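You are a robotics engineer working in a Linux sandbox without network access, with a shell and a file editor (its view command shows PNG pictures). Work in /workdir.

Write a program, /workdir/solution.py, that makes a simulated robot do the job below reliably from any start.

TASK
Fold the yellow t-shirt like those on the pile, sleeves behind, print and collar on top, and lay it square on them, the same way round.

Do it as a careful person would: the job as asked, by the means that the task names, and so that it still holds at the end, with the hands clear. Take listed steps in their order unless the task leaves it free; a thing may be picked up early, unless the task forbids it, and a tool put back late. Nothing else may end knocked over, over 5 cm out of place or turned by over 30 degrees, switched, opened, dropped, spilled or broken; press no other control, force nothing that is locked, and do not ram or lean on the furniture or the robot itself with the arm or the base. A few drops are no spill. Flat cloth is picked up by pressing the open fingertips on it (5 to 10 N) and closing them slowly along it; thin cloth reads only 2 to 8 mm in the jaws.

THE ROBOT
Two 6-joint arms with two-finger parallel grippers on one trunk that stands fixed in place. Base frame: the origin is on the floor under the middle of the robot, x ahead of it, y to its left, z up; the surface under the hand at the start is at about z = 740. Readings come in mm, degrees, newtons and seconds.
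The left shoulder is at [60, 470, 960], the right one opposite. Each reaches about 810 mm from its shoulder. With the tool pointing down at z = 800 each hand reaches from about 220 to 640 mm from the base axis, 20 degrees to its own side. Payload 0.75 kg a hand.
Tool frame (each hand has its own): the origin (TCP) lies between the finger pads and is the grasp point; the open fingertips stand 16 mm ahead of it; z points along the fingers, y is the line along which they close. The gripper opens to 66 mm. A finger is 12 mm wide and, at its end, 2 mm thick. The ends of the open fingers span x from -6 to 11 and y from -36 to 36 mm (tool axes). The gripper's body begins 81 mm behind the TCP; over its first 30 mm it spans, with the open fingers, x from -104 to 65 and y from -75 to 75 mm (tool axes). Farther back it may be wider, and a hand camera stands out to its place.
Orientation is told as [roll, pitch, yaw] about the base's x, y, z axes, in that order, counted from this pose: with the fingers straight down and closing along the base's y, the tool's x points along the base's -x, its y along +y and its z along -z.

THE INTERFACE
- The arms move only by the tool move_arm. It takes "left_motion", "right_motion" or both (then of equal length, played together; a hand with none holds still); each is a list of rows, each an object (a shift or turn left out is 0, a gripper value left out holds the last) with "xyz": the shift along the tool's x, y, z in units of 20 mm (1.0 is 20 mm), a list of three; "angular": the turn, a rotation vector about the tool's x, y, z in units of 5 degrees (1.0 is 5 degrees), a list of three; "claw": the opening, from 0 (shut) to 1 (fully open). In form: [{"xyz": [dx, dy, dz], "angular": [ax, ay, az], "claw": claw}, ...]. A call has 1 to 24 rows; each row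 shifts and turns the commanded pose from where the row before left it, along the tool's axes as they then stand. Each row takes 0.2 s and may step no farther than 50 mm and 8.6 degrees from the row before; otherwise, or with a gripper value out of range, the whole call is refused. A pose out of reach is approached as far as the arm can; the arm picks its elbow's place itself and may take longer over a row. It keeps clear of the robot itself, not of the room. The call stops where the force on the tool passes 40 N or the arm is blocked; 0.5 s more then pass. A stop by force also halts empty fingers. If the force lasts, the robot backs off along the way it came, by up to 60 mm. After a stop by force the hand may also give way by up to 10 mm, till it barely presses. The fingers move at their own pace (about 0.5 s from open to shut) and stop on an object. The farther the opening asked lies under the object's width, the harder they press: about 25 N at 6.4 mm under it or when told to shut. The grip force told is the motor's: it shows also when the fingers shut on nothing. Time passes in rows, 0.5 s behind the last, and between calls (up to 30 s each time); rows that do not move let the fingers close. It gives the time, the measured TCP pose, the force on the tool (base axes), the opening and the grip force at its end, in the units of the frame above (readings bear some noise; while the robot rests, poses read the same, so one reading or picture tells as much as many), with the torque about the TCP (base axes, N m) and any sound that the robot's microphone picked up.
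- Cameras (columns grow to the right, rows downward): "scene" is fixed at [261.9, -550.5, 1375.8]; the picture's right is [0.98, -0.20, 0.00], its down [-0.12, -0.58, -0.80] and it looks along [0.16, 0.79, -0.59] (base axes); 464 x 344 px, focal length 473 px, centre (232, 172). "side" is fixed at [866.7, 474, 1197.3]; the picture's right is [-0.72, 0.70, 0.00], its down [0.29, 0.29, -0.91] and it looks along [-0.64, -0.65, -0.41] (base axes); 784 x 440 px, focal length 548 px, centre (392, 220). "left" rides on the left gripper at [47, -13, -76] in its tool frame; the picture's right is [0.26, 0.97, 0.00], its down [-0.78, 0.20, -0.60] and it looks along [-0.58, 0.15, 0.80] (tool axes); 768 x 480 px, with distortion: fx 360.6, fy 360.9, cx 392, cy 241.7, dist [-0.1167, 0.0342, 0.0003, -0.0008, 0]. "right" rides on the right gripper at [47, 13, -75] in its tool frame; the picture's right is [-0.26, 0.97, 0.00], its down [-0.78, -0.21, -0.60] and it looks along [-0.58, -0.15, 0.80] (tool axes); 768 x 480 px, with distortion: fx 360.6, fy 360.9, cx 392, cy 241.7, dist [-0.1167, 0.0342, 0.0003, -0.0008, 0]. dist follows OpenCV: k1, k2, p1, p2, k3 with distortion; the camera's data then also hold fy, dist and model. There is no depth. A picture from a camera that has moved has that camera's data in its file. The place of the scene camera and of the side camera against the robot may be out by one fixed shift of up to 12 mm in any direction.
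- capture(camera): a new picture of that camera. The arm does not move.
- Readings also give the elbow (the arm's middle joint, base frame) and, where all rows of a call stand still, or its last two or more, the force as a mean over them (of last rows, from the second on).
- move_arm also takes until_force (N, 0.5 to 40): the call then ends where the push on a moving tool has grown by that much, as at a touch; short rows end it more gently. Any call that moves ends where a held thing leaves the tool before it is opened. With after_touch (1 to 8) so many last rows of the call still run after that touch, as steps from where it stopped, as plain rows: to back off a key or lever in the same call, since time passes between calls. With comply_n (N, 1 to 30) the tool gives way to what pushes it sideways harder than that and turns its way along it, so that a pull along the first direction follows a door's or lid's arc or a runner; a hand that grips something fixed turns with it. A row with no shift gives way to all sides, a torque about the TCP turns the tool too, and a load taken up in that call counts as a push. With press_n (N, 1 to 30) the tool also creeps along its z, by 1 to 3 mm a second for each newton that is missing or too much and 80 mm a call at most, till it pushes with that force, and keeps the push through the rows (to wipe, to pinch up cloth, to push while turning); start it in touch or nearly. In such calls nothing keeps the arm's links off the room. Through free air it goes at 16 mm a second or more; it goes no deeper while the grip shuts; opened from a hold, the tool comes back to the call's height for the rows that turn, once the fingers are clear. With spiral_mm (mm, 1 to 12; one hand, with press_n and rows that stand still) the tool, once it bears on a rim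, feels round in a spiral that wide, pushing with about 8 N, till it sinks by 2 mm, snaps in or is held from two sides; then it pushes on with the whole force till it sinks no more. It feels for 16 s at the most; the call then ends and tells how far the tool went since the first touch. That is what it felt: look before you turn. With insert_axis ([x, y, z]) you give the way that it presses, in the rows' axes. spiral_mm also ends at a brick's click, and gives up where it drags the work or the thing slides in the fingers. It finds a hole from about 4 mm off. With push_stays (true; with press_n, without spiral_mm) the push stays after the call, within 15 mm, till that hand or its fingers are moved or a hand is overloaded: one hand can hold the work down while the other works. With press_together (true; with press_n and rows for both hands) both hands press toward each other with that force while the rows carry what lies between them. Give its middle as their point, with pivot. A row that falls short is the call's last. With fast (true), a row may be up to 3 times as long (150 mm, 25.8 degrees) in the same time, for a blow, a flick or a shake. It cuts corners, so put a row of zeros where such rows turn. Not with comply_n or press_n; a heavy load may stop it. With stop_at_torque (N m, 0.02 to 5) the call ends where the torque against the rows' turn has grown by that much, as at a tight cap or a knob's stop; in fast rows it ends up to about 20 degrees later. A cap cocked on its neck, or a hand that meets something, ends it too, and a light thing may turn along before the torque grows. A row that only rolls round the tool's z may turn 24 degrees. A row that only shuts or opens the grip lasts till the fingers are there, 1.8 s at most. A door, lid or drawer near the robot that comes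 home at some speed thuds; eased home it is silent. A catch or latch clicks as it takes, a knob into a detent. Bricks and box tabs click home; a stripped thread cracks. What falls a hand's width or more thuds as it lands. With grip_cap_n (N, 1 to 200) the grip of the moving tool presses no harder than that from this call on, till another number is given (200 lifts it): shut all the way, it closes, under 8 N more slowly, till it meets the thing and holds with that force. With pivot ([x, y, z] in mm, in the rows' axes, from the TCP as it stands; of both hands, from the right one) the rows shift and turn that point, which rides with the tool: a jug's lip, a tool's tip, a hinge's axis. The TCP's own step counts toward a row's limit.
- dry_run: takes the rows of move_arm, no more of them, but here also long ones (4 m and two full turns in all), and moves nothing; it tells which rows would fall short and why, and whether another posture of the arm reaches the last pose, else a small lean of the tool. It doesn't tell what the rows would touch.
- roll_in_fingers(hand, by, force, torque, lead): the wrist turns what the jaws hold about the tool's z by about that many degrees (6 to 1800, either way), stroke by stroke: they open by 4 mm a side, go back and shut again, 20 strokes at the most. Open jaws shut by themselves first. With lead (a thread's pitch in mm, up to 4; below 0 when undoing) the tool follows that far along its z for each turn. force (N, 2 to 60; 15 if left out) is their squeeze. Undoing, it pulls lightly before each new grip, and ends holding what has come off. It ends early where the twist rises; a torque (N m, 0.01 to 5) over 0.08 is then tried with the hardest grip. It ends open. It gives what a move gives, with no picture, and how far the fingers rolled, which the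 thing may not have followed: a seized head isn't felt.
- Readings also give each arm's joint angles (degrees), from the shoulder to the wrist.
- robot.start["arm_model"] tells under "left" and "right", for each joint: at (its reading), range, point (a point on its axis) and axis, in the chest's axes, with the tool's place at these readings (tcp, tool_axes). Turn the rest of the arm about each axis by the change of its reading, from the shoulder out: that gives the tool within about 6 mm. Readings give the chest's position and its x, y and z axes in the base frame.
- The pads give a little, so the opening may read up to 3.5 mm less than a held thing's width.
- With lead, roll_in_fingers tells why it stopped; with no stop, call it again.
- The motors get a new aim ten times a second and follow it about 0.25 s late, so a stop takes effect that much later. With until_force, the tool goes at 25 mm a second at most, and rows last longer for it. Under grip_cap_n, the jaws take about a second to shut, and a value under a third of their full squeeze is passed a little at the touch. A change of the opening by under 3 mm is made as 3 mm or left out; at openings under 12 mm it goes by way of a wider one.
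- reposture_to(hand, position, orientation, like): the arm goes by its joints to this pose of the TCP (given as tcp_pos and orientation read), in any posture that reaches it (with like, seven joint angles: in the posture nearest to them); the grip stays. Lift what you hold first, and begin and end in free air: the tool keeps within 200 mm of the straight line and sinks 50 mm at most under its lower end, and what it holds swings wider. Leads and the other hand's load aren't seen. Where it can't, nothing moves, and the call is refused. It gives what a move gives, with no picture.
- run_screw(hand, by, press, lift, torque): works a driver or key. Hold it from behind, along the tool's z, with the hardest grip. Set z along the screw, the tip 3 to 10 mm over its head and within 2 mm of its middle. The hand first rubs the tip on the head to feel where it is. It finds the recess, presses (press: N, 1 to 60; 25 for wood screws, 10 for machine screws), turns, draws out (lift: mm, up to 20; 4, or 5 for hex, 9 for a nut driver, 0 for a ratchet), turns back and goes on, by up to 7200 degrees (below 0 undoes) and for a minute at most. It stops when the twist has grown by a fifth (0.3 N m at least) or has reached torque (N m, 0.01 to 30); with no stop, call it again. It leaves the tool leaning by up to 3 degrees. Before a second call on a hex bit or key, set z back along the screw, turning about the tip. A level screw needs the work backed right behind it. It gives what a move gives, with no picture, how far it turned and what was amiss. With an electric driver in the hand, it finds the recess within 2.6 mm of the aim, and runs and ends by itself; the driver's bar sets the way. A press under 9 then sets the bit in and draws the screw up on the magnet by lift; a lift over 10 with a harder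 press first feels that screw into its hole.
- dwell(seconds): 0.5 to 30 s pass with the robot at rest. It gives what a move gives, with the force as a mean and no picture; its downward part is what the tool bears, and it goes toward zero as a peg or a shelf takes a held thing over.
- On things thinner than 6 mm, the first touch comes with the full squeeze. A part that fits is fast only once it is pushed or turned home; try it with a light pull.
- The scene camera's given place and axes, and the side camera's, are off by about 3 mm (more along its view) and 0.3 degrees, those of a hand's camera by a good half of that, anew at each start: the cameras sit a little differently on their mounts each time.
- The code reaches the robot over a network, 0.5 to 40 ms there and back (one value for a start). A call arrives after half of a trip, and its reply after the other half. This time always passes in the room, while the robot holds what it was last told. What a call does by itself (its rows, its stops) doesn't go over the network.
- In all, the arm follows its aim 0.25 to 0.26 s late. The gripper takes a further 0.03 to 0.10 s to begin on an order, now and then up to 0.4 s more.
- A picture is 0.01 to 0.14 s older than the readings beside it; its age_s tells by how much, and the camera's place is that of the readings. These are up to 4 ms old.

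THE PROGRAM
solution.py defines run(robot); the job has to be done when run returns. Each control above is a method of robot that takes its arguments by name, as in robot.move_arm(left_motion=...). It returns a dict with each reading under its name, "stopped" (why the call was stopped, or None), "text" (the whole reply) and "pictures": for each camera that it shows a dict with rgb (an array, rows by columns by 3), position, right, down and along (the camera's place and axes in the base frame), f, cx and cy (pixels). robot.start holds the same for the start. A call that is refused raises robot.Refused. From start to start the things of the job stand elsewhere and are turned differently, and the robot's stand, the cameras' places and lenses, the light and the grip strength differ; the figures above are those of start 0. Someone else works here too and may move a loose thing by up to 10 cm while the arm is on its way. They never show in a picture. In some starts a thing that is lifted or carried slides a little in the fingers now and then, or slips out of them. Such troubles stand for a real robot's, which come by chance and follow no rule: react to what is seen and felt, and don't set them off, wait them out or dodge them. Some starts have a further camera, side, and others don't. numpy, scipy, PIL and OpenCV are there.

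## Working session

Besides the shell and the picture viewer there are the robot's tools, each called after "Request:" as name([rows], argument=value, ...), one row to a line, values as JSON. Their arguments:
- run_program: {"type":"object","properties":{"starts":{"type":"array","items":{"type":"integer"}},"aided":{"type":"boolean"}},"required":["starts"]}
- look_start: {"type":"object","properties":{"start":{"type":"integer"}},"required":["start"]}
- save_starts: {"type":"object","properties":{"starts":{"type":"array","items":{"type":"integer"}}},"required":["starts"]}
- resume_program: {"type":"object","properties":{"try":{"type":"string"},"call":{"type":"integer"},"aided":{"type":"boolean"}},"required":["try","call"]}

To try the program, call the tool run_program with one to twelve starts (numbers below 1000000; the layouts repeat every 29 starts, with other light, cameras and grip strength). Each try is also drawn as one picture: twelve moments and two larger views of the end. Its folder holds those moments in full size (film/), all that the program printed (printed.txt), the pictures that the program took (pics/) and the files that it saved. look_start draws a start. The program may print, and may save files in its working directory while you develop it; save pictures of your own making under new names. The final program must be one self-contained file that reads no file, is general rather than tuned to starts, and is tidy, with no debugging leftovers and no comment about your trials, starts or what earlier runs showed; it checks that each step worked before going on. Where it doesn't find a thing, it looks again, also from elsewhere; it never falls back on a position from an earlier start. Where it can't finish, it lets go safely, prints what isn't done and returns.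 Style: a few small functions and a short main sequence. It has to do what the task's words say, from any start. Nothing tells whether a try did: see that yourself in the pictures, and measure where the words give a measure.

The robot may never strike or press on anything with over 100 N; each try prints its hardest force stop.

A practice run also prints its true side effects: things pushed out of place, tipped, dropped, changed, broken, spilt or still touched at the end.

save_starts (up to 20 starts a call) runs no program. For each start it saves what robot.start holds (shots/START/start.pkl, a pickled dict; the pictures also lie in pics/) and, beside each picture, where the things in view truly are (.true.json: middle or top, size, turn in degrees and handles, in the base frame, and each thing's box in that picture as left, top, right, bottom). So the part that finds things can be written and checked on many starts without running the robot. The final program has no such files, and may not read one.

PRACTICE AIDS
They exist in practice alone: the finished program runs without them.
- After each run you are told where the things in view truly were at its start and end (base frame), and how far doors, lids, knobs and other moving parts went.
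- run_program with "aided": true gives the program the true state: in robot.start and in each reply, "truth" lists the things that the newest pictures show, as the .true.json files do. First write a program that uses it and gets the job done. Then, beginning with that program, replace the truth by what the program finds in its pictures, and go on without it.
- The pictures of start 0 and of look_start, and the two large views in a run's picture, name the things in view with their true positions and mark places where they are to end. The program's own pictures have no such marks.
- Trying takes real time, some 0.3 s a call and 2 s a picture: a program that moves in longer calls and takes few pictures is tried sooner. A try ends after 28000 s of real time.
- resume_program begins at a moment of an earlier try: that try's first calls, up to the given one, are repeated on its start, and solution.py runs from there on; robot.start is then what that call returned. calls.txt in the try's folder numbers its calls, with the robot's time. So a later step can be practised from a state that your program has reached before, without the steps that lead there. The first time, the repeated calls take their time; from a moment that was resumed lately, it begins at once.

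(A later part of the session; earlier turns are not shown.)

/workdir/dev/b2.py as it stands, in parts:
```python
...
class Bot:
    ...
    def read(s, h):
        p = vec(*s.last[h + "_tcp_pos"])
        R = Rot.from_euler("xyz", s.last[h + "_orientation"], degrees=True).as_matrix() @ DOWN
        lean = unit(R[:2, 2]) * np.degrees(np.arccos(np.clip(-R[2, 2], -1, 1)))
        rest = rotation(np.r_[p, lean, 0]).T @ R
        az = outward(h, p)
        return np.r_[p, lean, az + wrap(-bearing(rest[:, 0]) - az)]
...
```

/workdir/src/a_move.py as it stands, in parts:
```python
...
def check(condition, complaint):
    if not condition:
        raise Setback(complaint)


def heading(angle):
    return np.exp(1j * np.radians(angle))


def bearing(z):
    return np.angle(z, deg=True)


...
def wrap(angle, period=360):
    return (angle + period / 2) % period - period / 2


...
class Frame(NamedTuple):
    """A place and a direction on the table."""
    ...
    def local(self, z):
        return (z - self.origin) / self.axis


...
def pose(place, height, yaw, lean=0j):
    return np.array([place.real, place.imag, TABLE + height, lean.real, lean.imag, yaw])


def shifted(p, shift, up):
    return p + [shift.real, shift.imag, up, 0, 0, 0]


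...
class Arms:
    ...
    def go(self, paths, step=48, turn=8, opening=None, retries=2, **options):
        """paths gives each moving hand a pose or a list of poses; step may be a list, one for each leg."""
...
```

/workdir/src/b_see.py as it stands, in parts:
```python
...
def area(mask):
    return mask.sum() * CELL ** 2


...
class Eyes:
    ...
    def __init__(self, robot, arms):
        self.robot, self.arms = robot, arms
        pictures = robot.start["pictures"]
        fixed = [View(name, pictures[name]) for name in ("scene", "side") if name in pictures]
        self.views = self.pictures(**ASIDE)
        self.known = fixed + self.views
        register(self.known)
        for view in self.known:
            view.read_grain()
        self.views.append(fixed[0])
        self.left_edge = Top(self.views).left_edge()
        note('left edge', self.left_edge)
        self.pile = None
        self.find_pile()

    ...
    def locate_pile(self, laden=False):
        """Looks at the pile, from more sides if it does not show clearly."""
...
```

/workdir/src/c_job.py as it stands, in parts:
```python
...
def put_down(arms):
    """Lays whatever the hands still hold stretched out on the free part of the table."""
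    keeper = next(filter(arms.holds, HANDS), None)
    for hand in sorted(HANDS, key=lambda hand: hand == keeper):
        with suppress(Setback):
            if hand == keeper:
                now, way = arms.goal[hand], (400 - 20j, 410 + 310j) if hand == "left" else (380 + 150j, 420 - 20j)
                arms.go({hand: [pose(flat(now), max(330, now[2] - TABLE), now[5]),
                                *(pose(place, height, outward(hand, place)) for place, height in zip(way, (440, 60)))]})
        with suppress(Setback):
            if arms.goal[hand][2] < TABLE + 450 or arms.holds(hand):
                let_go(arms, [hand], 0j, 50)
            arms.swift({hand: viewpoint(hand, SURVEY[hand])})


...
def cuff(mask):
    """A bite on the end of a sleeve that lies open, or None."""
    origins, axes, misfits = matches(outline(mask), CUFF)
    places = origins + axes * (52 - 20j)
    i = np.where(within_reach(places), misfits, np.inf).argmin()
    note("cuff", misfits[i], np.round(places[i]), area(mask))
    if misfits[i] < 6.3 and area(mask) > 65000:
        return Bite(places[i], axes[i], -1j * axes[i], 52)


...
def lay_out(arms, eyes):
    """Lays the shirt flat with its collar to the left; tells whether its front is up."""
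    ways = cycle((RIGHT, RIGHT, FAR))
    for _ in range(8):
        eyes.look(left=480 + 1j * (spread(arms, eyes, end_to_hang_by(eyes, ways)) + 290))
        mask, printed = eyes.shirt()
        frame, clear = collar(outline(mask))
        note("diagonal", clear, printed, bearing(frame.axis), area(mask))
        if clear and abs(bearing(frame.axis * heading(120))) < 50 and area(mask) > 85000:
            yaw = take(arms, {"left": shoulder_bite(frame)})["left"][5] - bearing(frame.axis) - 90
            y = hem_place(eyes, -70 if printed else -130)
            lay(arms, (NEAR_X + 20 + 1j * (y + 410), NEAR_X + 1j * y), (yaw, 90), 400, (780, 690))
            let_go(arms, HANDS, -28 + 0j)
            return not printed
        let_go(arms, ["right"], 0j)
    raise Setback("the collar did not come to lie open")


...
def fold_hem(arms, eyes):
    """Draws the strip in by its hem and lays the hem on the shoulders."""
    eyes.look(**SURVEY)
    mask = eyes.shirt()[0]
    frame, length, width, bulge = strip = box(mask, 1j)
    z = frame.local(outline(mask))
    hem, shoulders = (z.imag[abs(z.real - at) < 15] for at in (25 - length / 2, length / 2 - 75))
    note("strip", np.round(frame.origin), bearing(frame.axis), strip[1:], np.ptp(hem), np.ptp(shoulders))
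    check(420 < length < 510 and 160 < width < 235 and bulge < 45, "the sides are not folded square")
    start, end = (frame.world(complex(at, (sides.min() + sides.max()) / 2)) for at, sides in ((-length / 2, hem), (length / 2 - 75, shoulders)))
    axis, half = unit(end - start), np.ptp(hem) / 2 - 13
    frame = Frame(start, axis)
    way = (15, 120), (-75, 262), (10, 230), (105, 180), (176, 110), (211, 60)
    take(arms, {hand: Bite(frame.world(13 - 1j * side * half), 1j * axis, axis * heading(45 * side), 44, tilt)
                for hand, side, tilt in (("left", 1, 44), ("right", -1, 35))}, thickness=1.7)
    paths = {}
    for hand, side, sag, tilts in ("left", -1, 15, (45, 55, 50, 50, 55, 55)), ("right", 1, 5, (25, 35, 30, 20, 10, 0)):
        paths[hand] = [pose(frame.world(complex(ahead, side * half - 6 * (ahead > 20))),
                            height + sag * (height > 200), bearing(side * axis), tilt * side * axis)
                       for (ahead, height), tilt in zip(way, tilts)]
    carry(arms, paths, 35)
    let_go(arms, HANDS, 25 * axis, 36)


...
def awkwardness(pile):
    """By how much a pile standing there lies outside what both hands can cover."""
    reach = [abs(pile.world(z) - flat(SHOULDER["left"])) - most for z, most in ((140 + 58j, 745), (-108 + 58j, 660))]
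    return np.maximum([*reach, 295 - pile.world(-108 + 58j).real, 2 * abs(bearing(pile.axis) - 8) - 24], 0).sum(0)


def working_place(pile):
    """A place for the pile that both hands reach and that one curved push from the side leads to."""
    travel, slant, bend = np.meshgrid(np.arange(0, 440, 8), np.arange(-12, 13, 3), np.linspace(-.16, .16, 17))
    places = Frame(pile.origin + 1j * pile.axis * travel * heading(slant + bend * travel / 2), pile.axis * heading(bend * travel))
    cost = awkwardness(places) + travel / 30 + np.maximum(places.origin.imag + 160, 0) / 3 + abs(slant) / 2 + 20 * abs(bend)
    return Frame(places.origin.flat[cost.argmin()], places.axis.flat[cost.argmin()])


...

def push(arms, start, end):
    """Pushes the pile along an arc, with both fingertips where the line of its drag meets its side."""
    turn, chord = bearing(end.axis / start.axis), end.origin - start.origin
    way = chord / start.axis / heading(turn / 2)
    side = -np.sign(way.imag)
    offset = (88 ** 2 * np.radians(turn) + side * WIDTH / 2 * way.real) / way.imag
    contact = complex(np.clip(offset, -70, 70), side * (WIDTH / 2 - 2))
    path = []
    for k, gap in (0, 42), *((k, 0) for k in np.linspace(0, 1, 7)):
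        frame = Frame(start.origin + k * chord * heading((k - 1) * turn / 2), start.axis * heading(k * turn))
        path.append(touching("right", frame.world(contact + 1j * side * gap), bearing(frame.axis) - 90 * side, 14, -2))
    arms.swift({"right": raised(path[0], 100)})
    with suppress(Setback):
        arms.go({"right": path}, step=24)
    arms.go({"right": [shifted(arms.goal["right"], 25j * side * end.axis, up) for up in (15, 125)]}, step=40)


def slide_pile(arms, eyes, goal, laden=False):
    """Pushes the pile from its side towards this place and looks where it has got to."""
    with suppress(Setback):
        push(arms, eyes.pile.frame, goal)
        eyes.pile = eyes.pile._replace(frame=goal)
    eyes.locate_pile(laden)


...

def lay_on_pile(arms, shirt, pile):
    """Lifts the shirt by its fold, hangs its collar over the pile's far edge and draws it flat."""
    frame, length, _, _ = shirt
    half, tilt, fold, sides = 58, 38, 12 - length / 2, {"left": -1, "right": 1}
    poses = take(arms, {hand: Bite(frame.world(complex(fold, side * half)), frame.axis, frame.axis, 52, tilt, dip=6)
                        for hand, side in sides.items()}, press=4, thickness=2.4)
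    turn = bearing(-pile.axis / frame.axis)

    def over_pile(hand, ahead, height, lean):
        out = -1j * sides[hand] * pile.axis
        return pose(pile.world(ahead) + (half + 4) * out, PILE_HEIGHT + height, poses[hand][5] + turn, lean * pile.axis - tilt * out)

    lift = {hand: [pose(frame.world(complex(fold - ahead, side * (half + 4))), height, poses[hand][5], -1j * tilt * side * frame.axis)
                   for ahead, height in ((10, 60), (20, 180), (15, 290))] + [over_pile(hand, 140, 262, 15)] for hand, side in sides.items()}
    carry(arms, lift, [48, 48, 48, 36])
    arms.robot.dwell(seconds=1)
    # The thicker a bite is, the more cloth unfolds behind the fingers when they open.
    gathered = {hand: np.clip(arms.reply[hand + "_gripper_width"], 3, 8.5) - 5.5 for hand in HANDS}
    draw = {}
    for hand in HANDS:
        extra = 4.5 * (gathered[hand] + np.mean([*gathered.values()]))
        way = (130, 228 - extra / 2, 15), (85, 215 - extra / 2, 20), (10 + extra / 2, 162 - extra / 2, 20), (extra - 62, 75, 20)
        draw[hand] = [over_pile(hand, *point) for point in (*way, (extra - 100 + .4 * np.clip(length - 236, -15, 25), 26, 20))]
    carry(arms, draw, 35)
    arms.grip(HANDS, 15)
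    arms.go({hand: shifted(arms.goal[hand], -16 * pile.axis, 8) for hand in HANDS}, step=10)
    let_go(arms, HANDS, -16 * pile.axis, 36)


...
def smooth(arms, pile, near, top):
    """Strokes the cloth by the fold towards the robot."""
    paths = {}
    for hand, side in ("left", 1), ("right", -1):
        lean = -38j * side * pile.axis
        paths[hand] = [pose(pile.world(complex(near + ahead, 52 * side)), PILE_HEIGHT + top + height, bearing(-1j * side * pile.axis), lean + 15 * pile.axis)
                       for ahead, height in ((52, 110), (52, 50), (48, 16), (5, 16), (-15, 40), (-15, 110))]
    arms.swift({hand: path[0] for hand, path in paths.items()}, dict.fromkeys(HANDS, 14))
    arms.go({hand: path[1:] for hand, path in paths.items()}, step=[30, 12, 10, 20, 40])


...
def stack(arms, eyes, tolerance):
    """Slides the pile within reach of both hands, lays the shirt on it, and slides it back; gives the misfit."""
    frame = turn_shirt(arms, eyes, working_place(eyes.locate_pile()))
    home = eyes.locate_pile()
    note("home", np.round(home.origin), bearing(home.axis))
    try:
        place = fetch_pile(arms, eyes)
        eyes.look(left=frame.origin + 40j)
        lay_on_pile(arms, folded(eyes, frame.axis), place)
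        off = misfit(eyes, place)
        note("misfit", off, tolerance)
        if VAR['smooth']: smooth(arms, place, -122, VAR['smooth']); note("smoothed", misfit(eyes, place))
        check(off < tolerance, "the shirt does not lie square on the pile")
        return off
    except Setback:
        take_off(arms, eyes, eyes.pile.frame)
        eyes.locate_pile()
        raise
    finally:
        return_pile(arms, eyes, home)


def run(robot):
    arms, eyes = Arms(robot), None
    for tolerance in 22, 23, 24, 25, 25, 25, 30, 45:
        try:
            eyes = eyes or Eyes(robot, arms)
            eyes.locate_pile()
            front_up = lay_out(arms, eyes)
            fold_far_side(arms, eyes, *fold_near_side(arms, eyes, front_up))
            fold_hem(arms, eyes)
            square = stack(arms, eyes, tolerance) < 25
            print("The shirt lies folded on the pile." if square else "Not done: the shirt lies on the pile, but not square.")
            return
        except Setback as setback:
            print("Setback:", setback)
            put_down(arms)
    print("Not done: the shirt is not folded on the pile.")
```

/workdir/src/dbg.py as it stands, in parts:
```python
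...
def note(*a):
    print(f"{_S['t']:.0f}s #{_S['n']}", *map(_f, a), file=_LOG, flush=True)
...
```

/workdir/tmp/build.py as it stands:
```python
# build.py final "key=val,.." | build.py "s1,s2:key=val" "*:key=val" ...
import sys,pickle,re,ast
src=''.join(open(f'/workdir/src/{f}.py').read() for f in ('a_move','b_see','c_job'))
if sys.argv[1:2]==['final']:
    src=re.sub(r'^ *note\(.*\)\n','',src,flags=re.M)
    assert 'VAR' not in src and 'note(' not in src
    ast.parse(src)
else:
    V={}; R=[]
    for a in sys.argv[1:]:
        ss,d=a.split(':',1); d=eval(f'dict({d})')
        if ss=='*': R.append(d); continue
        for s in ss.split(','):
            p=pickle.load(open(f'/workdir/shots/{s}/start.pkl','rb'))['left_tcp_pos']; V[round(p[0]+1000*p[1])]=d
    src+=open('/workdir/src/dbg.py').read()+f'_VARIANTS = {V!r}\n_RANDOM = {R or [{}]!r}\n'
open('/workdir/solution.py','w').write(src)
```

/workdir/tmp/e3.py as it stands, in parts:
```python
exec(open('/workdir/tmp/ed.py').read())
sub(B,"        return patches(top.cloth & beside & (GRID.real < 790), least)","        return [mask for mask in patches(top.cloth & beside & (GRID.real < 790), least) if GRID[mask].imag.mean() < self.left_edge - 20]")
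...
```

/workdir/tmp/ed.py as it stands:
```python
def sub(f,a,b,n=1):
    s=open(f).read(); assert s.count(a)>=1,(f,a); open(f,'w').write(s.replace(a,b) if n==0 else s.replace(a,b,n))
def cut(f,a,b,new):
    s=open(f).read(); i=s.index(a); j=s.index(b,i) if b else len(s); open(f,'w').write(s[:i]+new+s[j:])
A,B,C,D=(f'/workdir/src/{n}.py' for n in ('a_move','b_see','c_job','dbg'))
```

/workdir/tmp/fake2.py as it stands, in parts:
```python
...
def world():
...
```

View /workdir/tmp/a.png

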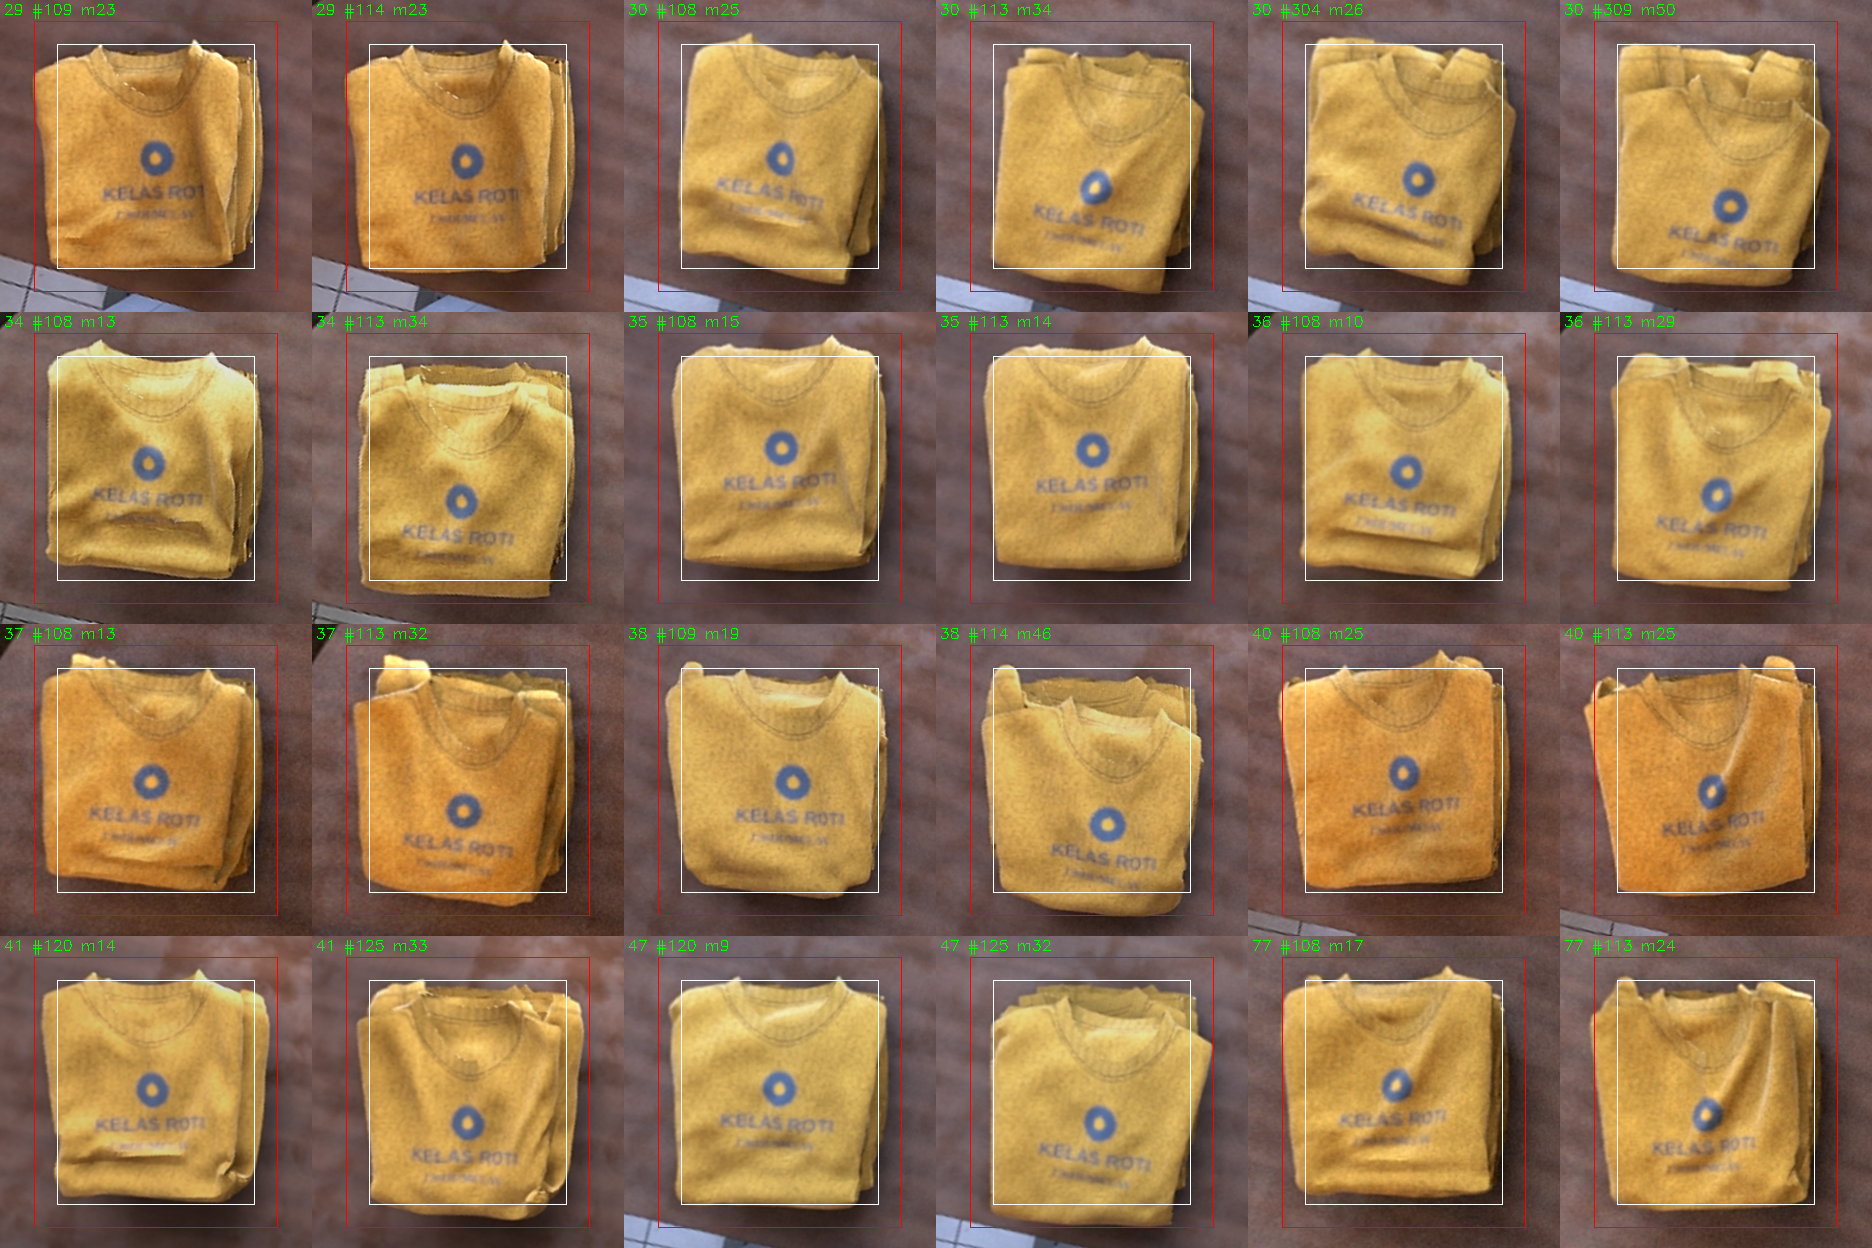

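```bash
cd /workdir; for d in runs/055_start* runs/056_start*; do echo "== $d"; grep -h "cuff\|diagonal" $d/log.txt | cut -d' ' -f1,3- | tr '\n' '|' | cut -c1-900; echo; done
```

```text
== runs/055_start31
47s diagonal True False -134.0 108508.0|274s diagonal False False 145.1 112212.0|316s diagonal False True -145.9 115984.0|360s diagonal False False 157.3 102688.0|402s diagonal True True -140.6 115428.0|

== runs/055_start32
136s diagonal False False 152.3 89784.0|178s diagonal True True -131.0 116772.0|372s diagonal False False 140.2 113664.0|413s diagonal False True -174.4 123076.0|455s diagonal True False -139.5 119388.0|

== runs/055_start33
44s diagonal True False -133.2 118308.0|

== runs/055_start42
43s diagonal True False -131.1 131272.0|

== runs/055_start48
45s diagonal True False -134.8 112424.0|308s diagonal False False 3.2 98964.0|354s diagonal False False 10.0 98020.0|400s diagonal False False -178.4 99492.0|449s diagonal False False -135.4 89544.0|503s diagonal False False -172.6 100388.0|548s diagonal False False 11.9 77460.0|

== runs/055_start49
46s diagonal True False -132.8 123392.0|259s diagonal True False -141.7 117976.0|

== runs/055_start52
53s diagonal True False -134.3 115660.0|

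== runs/055_start53
46s diagonal True False -130.1 128756.0|273s diagonal True False 153.9 112944.0|317s diagonal True True -136.9 99492.0|529s diagonal False False 7.3 86700.0|

== runs/055_start54
48s diagonal True False -133.0 110368.0|284s diagonal False False 144.4 113908.0|333s diagonal True True -149.3 104380.0|404s diagonal False False 8.0 99492.0|445s diagonal True False -132.0 119864.0|

== runs/055_start55
49s diagonal True False -135.7 111852.0|276s diagonal False False 157.9 104072.0|319s diagonal False True -138.7 74540.0|362s diagonal False False 10.0 74124.0|404s diagonal True True -145.0 115640.0|523s diagonal True False -109.7 77036.0|

== runs/055_start56
53s diagonal True False -133.4 117432.0|309s diagonal False False 9.8 106852.0|352s diagonal False False 11.3 100784.0|394s diagonal False False -101.0 101084.0|436s diagonal False False 18.2 67372.0|492s diagonal False False 16.9 74712.0|535s diagonal False False 15.8 99744.0|

== runs/055_start57
45s diagonal True False -130.9 128412.0|253s diagonal True False 141.8 116604.0|294s diagonal False False -166.4 133224.0|335s diagonal True False -135.0 125556.0|546s diagonal False False 8.2 104836.0|

== runs/056_start29
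10s cuff 7.2 (406+232j) 28628.0|51s diagonal True False -135.2 117864.0|240s cuff 7.8 (395+59j) 48480.0|280s diagonal False False -104.3 113972.0|286s cuff 9.2 (344+287j) 114672.0|326s diagonal False False 21.4 65772.0|331s cuff 6.2 (413+138j) 62884.0|375s diagonal False False 8.0 63548.0|380s cuff 7.9 (477-39j) 62100.0|421s diagonal False False 13.9 61176.0|426s cuff 5.2 (454+160j) 59160.0|

== runs/056_start30
10s cuff 6.7 (378+357j) 28812.0|49s diagonal True False -134.5 114528.0|230s cuff 6.1 (349+119j) 35832.0|269s diagonal False False 8.2 100696.0|274s cuff 4.5 (549+304j) 100076.0|310s diagonal False False -170.4 110540.0|315s cuff 7.4 (338-31j) 109448.0|354s diagonal True True -135.3 124508.0|558s cuff 8.8 (411+306j) 36276.0|590s cuff 8.6 (313+65j) 54168.0|

== runs/056_start34
10s cuff 6.4 (310+289j) 27216.0|50s diagonal True False -133.4 115864.0|

== runs/056_start35
9s cuff 6.6 (346+263j) 28644.0|47s diagonal True False -134.9 114512.0|

== runs/056_start36
10s cuff 6.6 (332+213j) 26456.0|49s diagonal True False -136.8 111604.0|

== runs/056_start37
8s cuff 7.2 (311+302j) 29412.0|46s diagonal True False -134.7 124252.0|

== runs/056_start38
9s cuff 7.2 (402+238j) 26612.0|49s diagonal True False -134.9 120988.0|

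== runs/056_start39
9s cuff 7.3 (397+311j) 28176.0|48s diagonal True False -134.8 112484.0|213s cuff 9.0 (416+287j) 41276.0|250s diagonal True False -140.6 91060.0|277s cuff 7.0 (574+273j) 67384.0|315s diagonal False False -171.9 48764.0|320s cuff 9.0 (385-93j) 48736.0|357s diagonal True False -112.2 90516.0|384s cuff 6.4 (620+207j) 91400.0|422s diagonal True True 141.4 107396.0|427s cuff 3.8 (541+292j) 108936.0|

== runs/056_start40
9s cuff 7.9 (431+176j) 25660.0|47s diagonal True False -133.2 119832.0|232s cuff 8.7 (390+306j) 50148.0|269s diagonal True False 138.5 117292.0|274s cuff 4.8 (572+226j) 116008.0|308s diagonal True False -155.2 127400.0|338s cuff 5.9 (684+154j) 120696.0|373s diagonal True False -169.6 123696.0|403s cuff 7.1 (680+152j) 125384.0|440s diagonal False False -171.8 141616.0|445s cuff 6.3 (303+297j) 140852.0|

== runs/056_start41
9s cuff 6.7 (267+132j) 27392.0|49s diagonal True False -133.0 112024.0|

== runs/056_start47
10s cuff 7.2 (408+211j) 27720.0|52s diagonal True False -127.4 120780.0|

== runs/056_start77
10s cuff 7.0 (391+330j) 28552.0|49s diagonal True False -136.1 112824.0|
```

```bash
cd /workdir; for d in runs/054_start* runs/055_start* runs/056_start*; do echo -n "${d:5}: "; grep -h " return \| home " $d/log.txt | cut -d' ' -f3- | tr '\n' '|' | cut -c1-400; echo; done
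```

```text
054_start4: 
055_start31: home (462-498j) -9.2|return (-96+308j) 29.0|return (4-1j) 0.9|home (467-495j) -8.6|return (-76+319j) 21.6|return (4+5j) -2.3|

055_start32: home (422-431j) 20.7|return (69+268j) -14.3|return 4j -9.3|home (420-421j) 11.2|return (24+260j) -6.5|return (-1+4j) -6.0|

055_start33: home (437-356j) -9.5|return (-40+181j) 20.8|return (-9+3j) -11.1|

055_start42: home (408-282j) -21.2|return (-33+145j) 21.7|return (-28+3j) -7.1|

055_start48: home (585-317j) 10.7|return (-38+200j) 5.8|return (-12+9j) 0.2|

055_start49: home (388-278j) 9.8|return (16+126j) -8.2|return (-13-10j) -8.3|home (375-285j) 1.8|return (19+140j) -2.5|return (-31-1j) -17.8|

055_start52: home (401-515j) 10.8|return (53+366j) -9.9|return (-3+3j) -4.3|

055_start53: home (428-330j) 14.3|return (13+169j) -8.0|return (6-0j) -4.5|home (433-322j) 9.8|return (-3+166j) -1.6|return (-2+153j) -1.7|return (2+2j) -4.4|

055_start54: home (395-223j) -8.8|return (-11+70j) 8.7|return (-4-6j) -2.6|home (388-223j) -11.3|return (-6+75j) 10.0|return (-8-4j) -3.2|

055_start55: home (410-451j) 19.6|return (65+284j) -12.3|return (32+2j) -5.6|

055_start56: home (446-488j) 18.7|return (64+324j) -14.2|return (4-7j) -5.6|

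055_start57: home (545-401j) 24.0|return (2+256j) -2.5|return (2+2j) -3.6|home (547-392j) 20.5|return (-3+248j) -2.4|return (9+4j) -3.2|

056_start29: home (565-478j) 24.7|return (21+351j) -8.9|return (-17+2j) -7.6|

056_start30: home (487-264j) 30.6|return (20+106j) -15.2|return (6+3j) -5.1|home (489-252j) 25.4|return (10+96j) -9.7|return (3+3j) -6.0|

056_start34: home (461-323j) 8.9|return (-15+162j) 3.8|return (-18+5j) -6.3|

056_start35: home (534-404j) 14.4|return (-6+250j) 0.3|return (4+13j) -2.5|

056_start36: home (429-418j) -14.4|return (-62+249j) 27.6|return (-9+4j) -6.7|

056_start37: home (406-284j) 0.6|return (-9+136j) 3.6|return (-10+14j) -4.6|

056_start38: home (517-437j) -22.7|return (-148+244j) 42.9|return (-20+7j) 5.3|

056_start39: home (411-291j) -9.4|return (1+15j) 0.1|

056_start40: home (476-419j) -16.4|return (-84+256j) 28.7|return (-18-3j) -9.8|

056_start41: home (406-363j) -10.8|return (-35+189j) 19.3|return (-5+7j) -5.7|

056_start47: home (467-451j) -29.3|return (-151+243j) 42.0|return (-24-14j) -1.0|

056_start77: home (579-316j) 11.1|return (-32+200j) 6.2|return (-12+16j) -5.2|
```

```bash
cd /workdir; for f in a_move b_see c_job dbg; do cp src/$f.py tmp/${f}_v5.py; done; python3 - <<'E'
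exec(open('/workdir/tmp/ed.py').read())
# push
sub(C,'def push(arms, start, end):','def push(arms, start, end, clearance):')
sub(C,'bearing(frame.axis) - 90 * side, 14, -2))','bearing(frame.axis) - 90 * side, 14, clearance))')
sub(C,'''    with suppress(Setback):
        arms.go({"right": path}, step=24)
    arms.go({"right": [shifted(arms.goal["right"], 25j * side * end.axis, up) for up in (15, 125)]}, step=40)
''','''    try:
        arms.go({"right": path}, step=24)
    finally:
        arms.go({"right": [shifted(arms.goal["right"], 25j * side * end.axis, up) for up in (15, 125)]}, step=40)
''')
cut(C,'def slide_pile(','def lay_on_pile(','''def slide_pile(arms, eyes, goal, attempt, laden=False):
    """Pushes the pile towards this place, a little higher up with each attempt, and looks where it has got to."""
    with suppress(Setback):
        push(arms, eyes.pile.frame, goal, 3 + 3 * attempt)
        eyes.pile = eyes.pile._replace(frame=goal)
    eyes.locate_pile(laden)


def fetch_pile(arms, eyes):
    """Slides the pile within reach of both hands."""
    for attempt in range(4):
        place = working_place(eyes.pile.frame)
        note("fetch", np.round(place.origin), bearing(place.axis), awkwardness(eyes.pile.frame), awkwardness(place))
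        if awkwardness(eyes.pile.frame) < 25 or abs(place.origin - eyes.pile.frame.origin) < 20:
            break
        slide_pile(arms, eyes, place, attempt)
    check(awkwardness(eyes.pile.frame) < 70, "the pile did not come within reach")
    return eyes.pile.frame


def return_pile(arms, eyes, home):
    """Slides the pile back; it may stay turned a little where that lets the push run straighter."""
    for attempt in range(4):
        pile = eyes.pile.frame
        note("return", np.round(home.local(pile.origin)), bearing(pile.axis / home.axis))
        if abs(pile.local(home.origin).imag) < 22:
            break
        slant = wrap(bearing((home.origin - pile.origin) / (pile.axis + home.axis)) + 90, 180)
        turn = np.clip(2 * (slant - np.clip(slant, -5, 5)), -12, 12)
        slide_pile(arms, eyes, Frame(home.origin, home.axis * heading(turn + 3)), attempt, True)
    eyes.way_home = Frame(eyes.pile.frame.local(home.origin), home.axis / eyes.pile.frame.axis)


''')
sub(B,'''        self.pile = None
''','''        self.pile, self.way_home = None, Frame(0j, 1)
''')
sub(C,'''    home = eyes.locate_pile()
''','''    pile = eyes.locate_pile()
    home = Frame(pile.world(eyes.way_home.origin), pile.axis * eyes.way_home.axis)
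''')
sub(C,'''            print("The shirt lies folded on the pile." if square else "Not done: the shirt lies on the pile, but not square.")
''','''            print("The shirt lies folded on the pile." if square else "Not done: the shirt lies on the pile, but not square.")
            if abs(eyes.way_home.origin) > 50:
                print("Not done: the pile is not back in its place.")
''')
sub(C,'pose(pile.world(ahead) + (half + 4) * out','pose(pile.world(ahead - 5j) + (half + 4) * out')
sub(C,'if clear and abs(bearing(frame.axis * heading(120))) < 50 and area(mask) > 85000:','if clear and abs(bearing(frame.axis * heading(133))) < 15 and area(mask) > 97000:')
sub(C,'if misfits[i] < 6.3 and area(mask) > 65000:','if misfits[i] < 6.3 and 55000 < area(mask) < 105000:')
sub(C,'"""A bite on the end of a sleeve that lies open, or None."""','"""A bite on the end of a sleeve that sticks out of the doubled-up shirt, or None."""')
sub(C,'(176, 110), (211, 60)','(172, 110), (205, 60)')
sub(C,'((52, 110), (52, 50), (48, 16), (5, 16), (-15, 40), (-15, 110))','((52, 110), (52, 50), (50, 16), (36, 16), (34, 40), (30, 110))')
E
python3 tmp/build.py "*:until=330,smooth=9" "*:until=330,smooth=13"; time python3 tmp/fake2.py 24 583-320j 12 | tail -5; grep '!!\|CRASH\|SETB' tmp/f/log.txt | head
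```

```text
crash
129s #98 CRASH Traceback (most recent call last):
real	0m23.581s
user	0m24.300s
sys	0m0.663s
```

```bash
cd /workdir; tail -25 tmp/f/log.txt | cut -c1-200
```

```text
129s #98 return 0j 0.0
129s #98 CRASH Traceback (most recent call last):
  File "/workdir/solution.py", line 1093, in run
    try: _run(_Robot(robot))
         ~~~~^^^^^^^^^^^^^^^
  File "/workdir/solution.py", line 993, in run
    square = stack(arms, eyes, tolerance) < 25
             ~~~~~^^^^^^^^^^^^^^^^^^^^^^^
  File "/workdir/solution.py", line 1060, in g
    try: return f(*a, **k)
                ~^^^^^^^^^
  File "/workdir/solution.py", line 968, in stack
    place = fetch_pile(arms, eyes)
  File "/workdir/solution.py", line 878, in fetch_pile
    slide_pile(arms, eyes, place, attempt)
    ~~~~~~~~~~^^^^^^^^^^^^^^^^^^^^^^^^^^^^
  File "/workdir/solution.py", line 1060, in g
    try: return f(*a, **k)
                ~^^^^^^^^^
  File "/workdir/solution.py", line 866, in slide_pile
    push(arms, eyes.pile.frame, goal, 3 + 3 * attempt)
    ~~~~^^^^^^^^^^^^^^^^^^^^^^^^^^^^^^^^^^^^^^^^^^^^^^
TypeError: slide() takes 3 positional arguments but 4 were given

129s #98 END 02:32:15
```

```bash
cd /workdir; grep -n "def slide" tmp/fake2.py; sed -i -E 's/def slide\((\w+), *(\w+), *(\w+)\)/def slide(\1,\2,\3,cl=3)/' tmp/fake2.py; grep -n -A4 "def slide" tmp/fake2.py
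```

```text
22:def slide(arms,a,b):
22:def slide(arms,a,b,cl=3):
23-    global PILE
24-    sp(arms,a,b); PILE=b
25-S.push=slide
26-def world():
```

```bash
cd /workdir; sed -i 's/sp(arms,a,b); PILE=b/sp(arms,a,b,cl); PILE=b/' tmp/fake2.py; python3 tmp/fake2.py 24 583-320j 12 | tail -3; grep '!!\|CRASH\|SETB' tmp/f/log.txt | head;  BAD=1 python3 tmp/fake2.py 24 583-320j 12 | tail -3; grep '!!\|CRASH\|SETB\| home\| return' tmp/f/log.txt | head -20
```

```text
The shirt lies folded on the pile.
142s #108   !! pile right [463.   47.4 766.    6.3  37.9  71.6] 782.2
142s #108   !! pile right [463.   47.4 755.4   6.3  37.9  71.6] 771.6
143s #109   !! pile right [463.   47.4 755.4   6.3  37.9  71.6] 771.6
Setback: the shirt does not lie square on the pile
Setback: the shirt does not lie square on the pile
Setback: the shirt does not lie square on the pile
129s #98 home (584-318j) 12.9
142s #108   !! pile right [463.   47.4 766.    6.3  37.9  71.6] 782.2
142s #108   !! pile right [463.   47.4 755.4   6.3  37.9  71.6] 771.6
143s #109   !! pile right [463.   47.4 755.4   6.3  37.9  71.6] 771.6
171s #128 STEP return_pile
171s #128 return (-50+204j) 4.9
182s #133 return (-1-4j) 15.7
182s #133 SETBACK stack the shirt does not lie square on the pile
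294s #218 home (586-312j) 13.2
308s #228   !! pile right [458.4  45.1 766.    7.9  37.6  69.1] 782.2
308s #228   !! pile right [458.4  45.1 755.4   7.9  37.6  69.1] 771.6
309s #229   !! pile right [458.4  45.1 755.4   7.9  37.6  69.1] 771.6
337s #248 STEP return_pile
337s #248 return (-77+192j) 4.0
348s #253 return (-1-4j) 15.8
348s #253 SETBACK stack the shirt does not lie square on the pile
460s #338 home (587-307j) 13.3
476s #354   !! pile right [456.7  42.3 766.    8.5  37.5  68.2] 782.2
476s #354   !! pile right [456.7  42.3 755.4   8.5  37.5  68.2] 771.6
478s #355   !! pile right [456.7  42.3 755.4   8.5  37.5  68.2] 771.6
```

Request:
run_program(starts=[100,101,102,103,104,105,106,107,108,109,110,111])

```text
start 100: the program ran to its end; ended at 212 s after 118 calls; force stops 0; side effects: none; picture: runs/057_start100/film.png
truly, at the start (base frame, mm): yellow t-shirt middle [409.0, 281.0, 777.0], its own corners (two of the hem, then the upper outer ends) [[374.0, 313.0, 741.0], [418.0, 288.0, 742.0], [413.0, 176.0, 741.0], [395.0, 241.0, 741.0]], the middle of its top edge [410.0, 248.0, 801.0], 16% lying open; folded yellow t-shirt middle [409.0, -280.0, 771.0], turned -109.0 degrees; folded yellow t-shirt middle [419.0, -279.0, 750.0], turned -112.0 degrees
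truly, at the end (base frame, mm): yellow t-shirt middle [382.0, -266.0, 793.0], its own corners (two of the hem, then the upper outer ends) [[537.0, -219.0, 776.0], [437.0, -404.0, 783.0], [444.0, -254.0, 791.0], [407.0, -321.0, 786.0]], the middle of its top edge [486.0, -321.0, 784.0], 29% lying open
The shirt lies folded on the pile.

start 101: the program ran to its end; ended at 210 s after 118 calls; force stops 0; side effects: none; picture: runs/057_start101/film.png
truly, at the start (base frame, mm): yellow t-shirt middle [389.0, 265.0, 777.0], its own corners (two of the hem, then the upper outer ends) [[379.0, 311.0, 741.0], [400.0, 265.0, 742.0], [330.0, 177.0, 741.0], [354.0, 240.0, 741.0]], the middle of its top edge [370.0, 237.0, 801.0], 16% lying open; folded yellow t-shirt middle [397.0, -355.0, 771.0], turned -95.0 degrees; folded yellow t-shirt middle [406.0, -357.0, 750.0], turned -97.0 degrees
truly, at the end (base frame, mm): yellow t-shirt middle [379.0, -343.0, 795.0], its own corners (two of the hem, then the upper outer ends) [[501.0, -253.0, 782.0], [459.0, -429.0, 791.0], [424.0, -327.0, 802.0], [417.0, -333.0, 793.0]], the middle of its top edge [497.0, -368.0, 783.0], 29% lying open
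The shirt lies folded on the pile.

start 102: the program ran to its end; ended at 198 s after 118 calls; force stops 0; side effects: none; picture: runs/057_start102/film.png
truly, at the start (base frame, mm): yellow t-shirt middle [422.0, 261.0, 777.0], its own corners (two of the hem, then the upper outer ends) [[409.0, 306.0, 741.0], [434.0, 262.0, 742.0], [370.0, 169.0, 741.0], [389.0, 234.0, 741.0]], the middle of its top edge [406.0, 232.0, 801.0], 16% lying open; folded yellow t-shirt middle [519.0, -358.0, 771.0], turned -88.0 degrees; folded yellow t-shirt middle [528.0, -353.0, 750.0], turned -91.0 degrees
truly, at the end (base frame, mm): yellow t-shirt middle [489.0, -342.0, 796.0], its own corners (two of the hem, then the upper outer ends) [[608.0, -287.0, 793.0], [588.0, -382.0, 783.0], [533.0, -293.0, 801.0], [514.0, -380.0, 796.0]], the middle of its top edge [604.0, -355.0, 789.0], 26% lying open
The shirt lies folded on the pile.

start 103: the program ran to its end; ended at 492 s after 285 calls; force stops 0; side effects: tee is still touched; picture: runs/057_start103/film.png
truly, at the start (base frame, mm): yellow t-shirt middle [349.0, 348.0, 777.0], its own corners (two of the hem, then the upper outer ends) [[328.0, 390.0, 741.0], [360.0, 351.0, 742.0], [312.0, 248.0, 741.0], [320.0, 316.0, 741.0]], the middle of its top edge [337.0, 316.0, 801.0], 16% lying open; folded yellow t-shirt middle [408.0, -287.0, 771.0], turned -73.0 degrees; folded yellow t-shirt middle [417.0, -274.0, 750.0], turned -75.0 degrees
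truly, at the end (base frame, mm): yellow t-shirt middle [421.0, 118.0, 748.0], its own corners (two of the hem, then the upper outer ends) [[515.0, 187.0, 749.0], [330.0, 334.0, 760.0], [640.0, 239.0, 746.0], [316.0, -154.0, 766.0]], the middle of its top edge [533.0, -30.0, 749.0], 63% lying open; folded yellow t-shirt middle [402.0, -285.0, 771.0], turned -81.0 degrees; folded yellow t-shirt middle [416.0, -273.0, 750.0], turned -82.0 degrees
Setback: the cloth slipped out of the fingers
Setback: the shirt does not lie square on the pile

start 104: the program ran to its end; ended at 391 s after 208 calls; force stops 0; side effects: tee is still touched; picture: runs/057_start104/film.png
truly, at the start (base frame, mm): yellow t-shirt middle [371.0, 198.0, 777.0], its own corners (two of the hem, then the upper outer ends) [[342.0, 236.0, 741.0], [381.0, 204.0, 742.0], [356.0, 94.0, 741.0], [350.0, 161.0, 741.0]], the middle of its top edge [366.0, 166.0, 801.0], 16% lying open
truly, at the end (base frame, mm): yellow t-shirt middle [418.0, 98.0, 746.0], its own corners (two of the hem, then the upper outer ends) [[639.0, -65.0, 750.0], [625.0, 271.0, 742.0], [359.0, 352.0, 745.0], [318.0, -176.0, 756.0]], the middle of its top edge [434.0, 84.0, 746.0], 70% lying open; folded yellow t-shirt middle [430.0, -510.0, 750.0], turned -98.0 degrees; folded yellow t-shirt middle [421.0, -508.0, 771.0], turned -95.0 degrees
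Setback: the collar does not show
Setback: the collar does not show

start 105: the program ran to its end; ended at 228 s after 122 calls; force stops 0; side effects: none; picture: runs/057_start105/film.png
truly, at the start (base frame, mm): yellow t-shirt middle [478.0, 199.0, 777.0], its own corners (two of the hem, then the upper outer ends) [[461.0, 243.0, 741.0], [489.0, 202.0, 742.0], [435.0, 103.0, 741.0], [448.0, 169.0, 741.0]], the middle of its top edge [465.0, 169.0, 801.0], 16% lying open; folded yellow t-shirt middle [463.0, -450.0, 771.0], turned -117.0 degrees; folded yellow t-shirt middle [473.0, -446.0, 750.0], turned -120.0 degrees
truly, at the end (base frame, mm): yellow t-shirt middle [435.0, -442.0, 795.0], its own corners (two of the hem, then the upper outer ends) [[575.0, -416.0, 790.0], [503.0, -557.0, 783.0], [498.0, -421.0, 799.0], [457.0, -488.0, 786.0]], the middle of its top edge [534.0, -502.0, 786.0], 27% lying open
The shirt lies folded on the pile.

start 106: the program ran to its end; ended at 215 s after 118 calls; force stops 0; side effects: none; picture: runs/057_start106/film.png
truly, at the start (base frame, mm): yellow t-shirt middle [471.0, 334.0, 777.0], its own corners (two of the hem, then the upper outer ends) [[444.0, 373.0, 741.0], [482.0, 339.0, 742.0], [451.0, 230.0, 741.0], [449.0, 298.0, 741.0]], the middle of its top edge [465.0, 301.0, 801.0], 16% lying open
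truly, at the end (base frame, mm): yellow t-shirt middle [579.0, -309.0, 795.0], its own corners (two of the hem, then the upper outer ends) [[671.0, -220.0, 780.0], [686.0, -330.0, 788.0], [616.0, -244.0, 807.0], [636.0, -312.0, 792.0]], the middle of its top edge [692.0, -288.0, 773.0], 27% lying open
The shirt lies folded on the pile.

start 107: the program ran to its end; ended at 201 s after 118 calls; force stops 0; side effects: none; picture: runs/057_start107/film.png
truly, at the start (base frame, mm): yellow t-shirt middle [376.0, 212.0, 777.0], its own corners (two of the hem, then the upper outer ends) [[355.0, 254.0, 741.0], [387.0, 216.0, 742.0], [343.0, 112.0, 741.0], [349.0, 180.0, 741.0]], the middle of its top edge [366.0, 181.0, 801.0], 16% lying open; folded yellow t-shirt middle [385.0, -280.0, 771.0], turned -78.0 degrees; folded yellow t-shirt middle [396.0, -267.0, 750.0], turned -81.0 degrees
truly, at the end (base frame, mm): yellow t-shirt middle [359.0, -287.0, 793.0], its own corners (two of the hem, then the upper outer ends) [[493.0, -218.0, 790.0], [469.0, -373.0, 789.0], [418.0, -255.0, 793.0], [386.0, -340.0, 791.0]], the middle of its top edge [470.0, -329.0, 790.0], 29% lying open
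The shirt lies folded on the pile.

start 108: the program ran to its end; ended at 223 s after 118 calls; force stops 0; side effects: none; picture: runs/057_start108/film.png
truly, at the start (base frame, mm): yellow t-shirt middle [461.0, 219.0, 777.0], its own corners (two of the hem, then the upper outer ends) [[458.0, 266.0, 741.0], [472.0, 217.0, 742.0], [389.0, 140.0, 741.0], [422.0, 200.0, 741.0]], the middle of its top edge [438.0, 194.0, 801.0], 16% lying open; folded yellow t-shirt middle [441.0, -382.0, 771.0], turned -103.0 degrees; folded yellow t-shirt middle [451.0, -385.0, 750.0], turned -105.0 degrees
truly, at the end (base frame, mm): yellow t-shirt middle [426.0, -367.0, 793.0], its own corners (two of the hem, then the upper outer ends) [[544.0, -341.0, 790.0], [459.0, -507.0, 789.0], [492.0, -335.0, 807.0], [450.0, -412.0, 786.0]], the middle of its top edge [554.0, -381.0, 778.0], 30% lying open
The shirt lies folded on the pile.

start 109: the program ran to its end; ended at 237 s after 120 calls; force stops 0; side effects: none; picture: runs/057_start109/film.png
truly, at the start (base frame, mm): yellow t-shirt middle [419.0, 172.0, 777.0], its own corners (two of the hem, then the upper outer ends) [[391.0, 210.0, 741.0], [429.0, 177.0, 742.0], [403.0, 67.0, 741.0], [398.0, 135.0, 741.0]], the middle of its top edge [414.0, 139.0, 801.0], 16% lying open; folded yellow t-shirt middle [416.0, -482.0, 771.0], turned -60.0 degrees; folded yellow t-shirt middle [422.0, -474.0, 750.0], turned -62.0 degrees
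truly, at the end (base frame, mm): yellow t-shirt middle [434.0, -471.0, 792.0], its own corners (two of the hem, then the upper outer ends) [[510.0, -354.0, 797.0], [585.0, -501.0, 783.0], [469.0, -419.0, 793.0], [478.0, -506.0, 786.0]], the middle of its top edge [547.0, -435.0, 786.0], 29% lying open
The shirt lies folded on the pile.

start 110: the program ran to its end; ended at 234 s after 144 calls; force stops 0; side effects: none; picture: runs/057_start110/film.png
truly, at the start (base frame, mm): yellow t-shirt middle [435.0, 185.0, 777.0], its own corners (two of the hem, then the upper outer ends) [[423.0, 231.0, 741.0], [447.0, 186.0, 742.0], [381.0, 94.0, 741.0], [402.0, 159.0, 741.0]], the middle of its top edge [418.0, 157.0, 801.0], 16% lying open
truly, at the end (base frame, mm): yellow t-shirt middle [400.0, -518.0, 794.0], its own corners (two of the hem, then the upper outer ends) [[520.0, -449.0, 778.0], [530.0, -606.0, 788.0], [427.0, -465.0, 796.0], [416.0, -547.0, 794.0]], the middle of its top edge [516.0, -499.0, 786.0], 27% lying open
The shirt lies folded on the pile.

start 111: the program ran to its end; ended at 566 s after 326 calls; force stops 0; side effects: none; picture: runs/057_start111/film.png
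truly, at the start (base frame, mm): yellow t-shirt middle [466.0, 291.0, 777.0], its own corners (two of the hem, then the upper outer ends) [[439.0, 329.0, 741.0], [477.0, 296.0, 742.0], [448.0, 187.0, 741.0], [444.0, 255.0, 741.0]], the middle of its top edge [460.0, 258.0, 801.0], 16% lying open; folded yellow t-shirt middle [432.0, -327.0, 771.0], turned -75.0 degrees; folded yellow t-shirt middle [442.0, -314.0, 750.0], turned -77.0 degrees
truly, at the end (base frame, mm): yellow t-shirt middle [423.0, -320.0, 793.0], its own corners (two of the hem, then the upper outer ends) [[519.0, -193.0, 792.0], [565.0, -377.0, 788.0], [454.0, -281.0, 792.0], [472.0, -335.0, 787.0]], the middle of its top edge [539.0, -319.0, 790.0], 29% lying open
Setback: the shirt does not lie square on the pile
The shirt lies folded on the pile.
```

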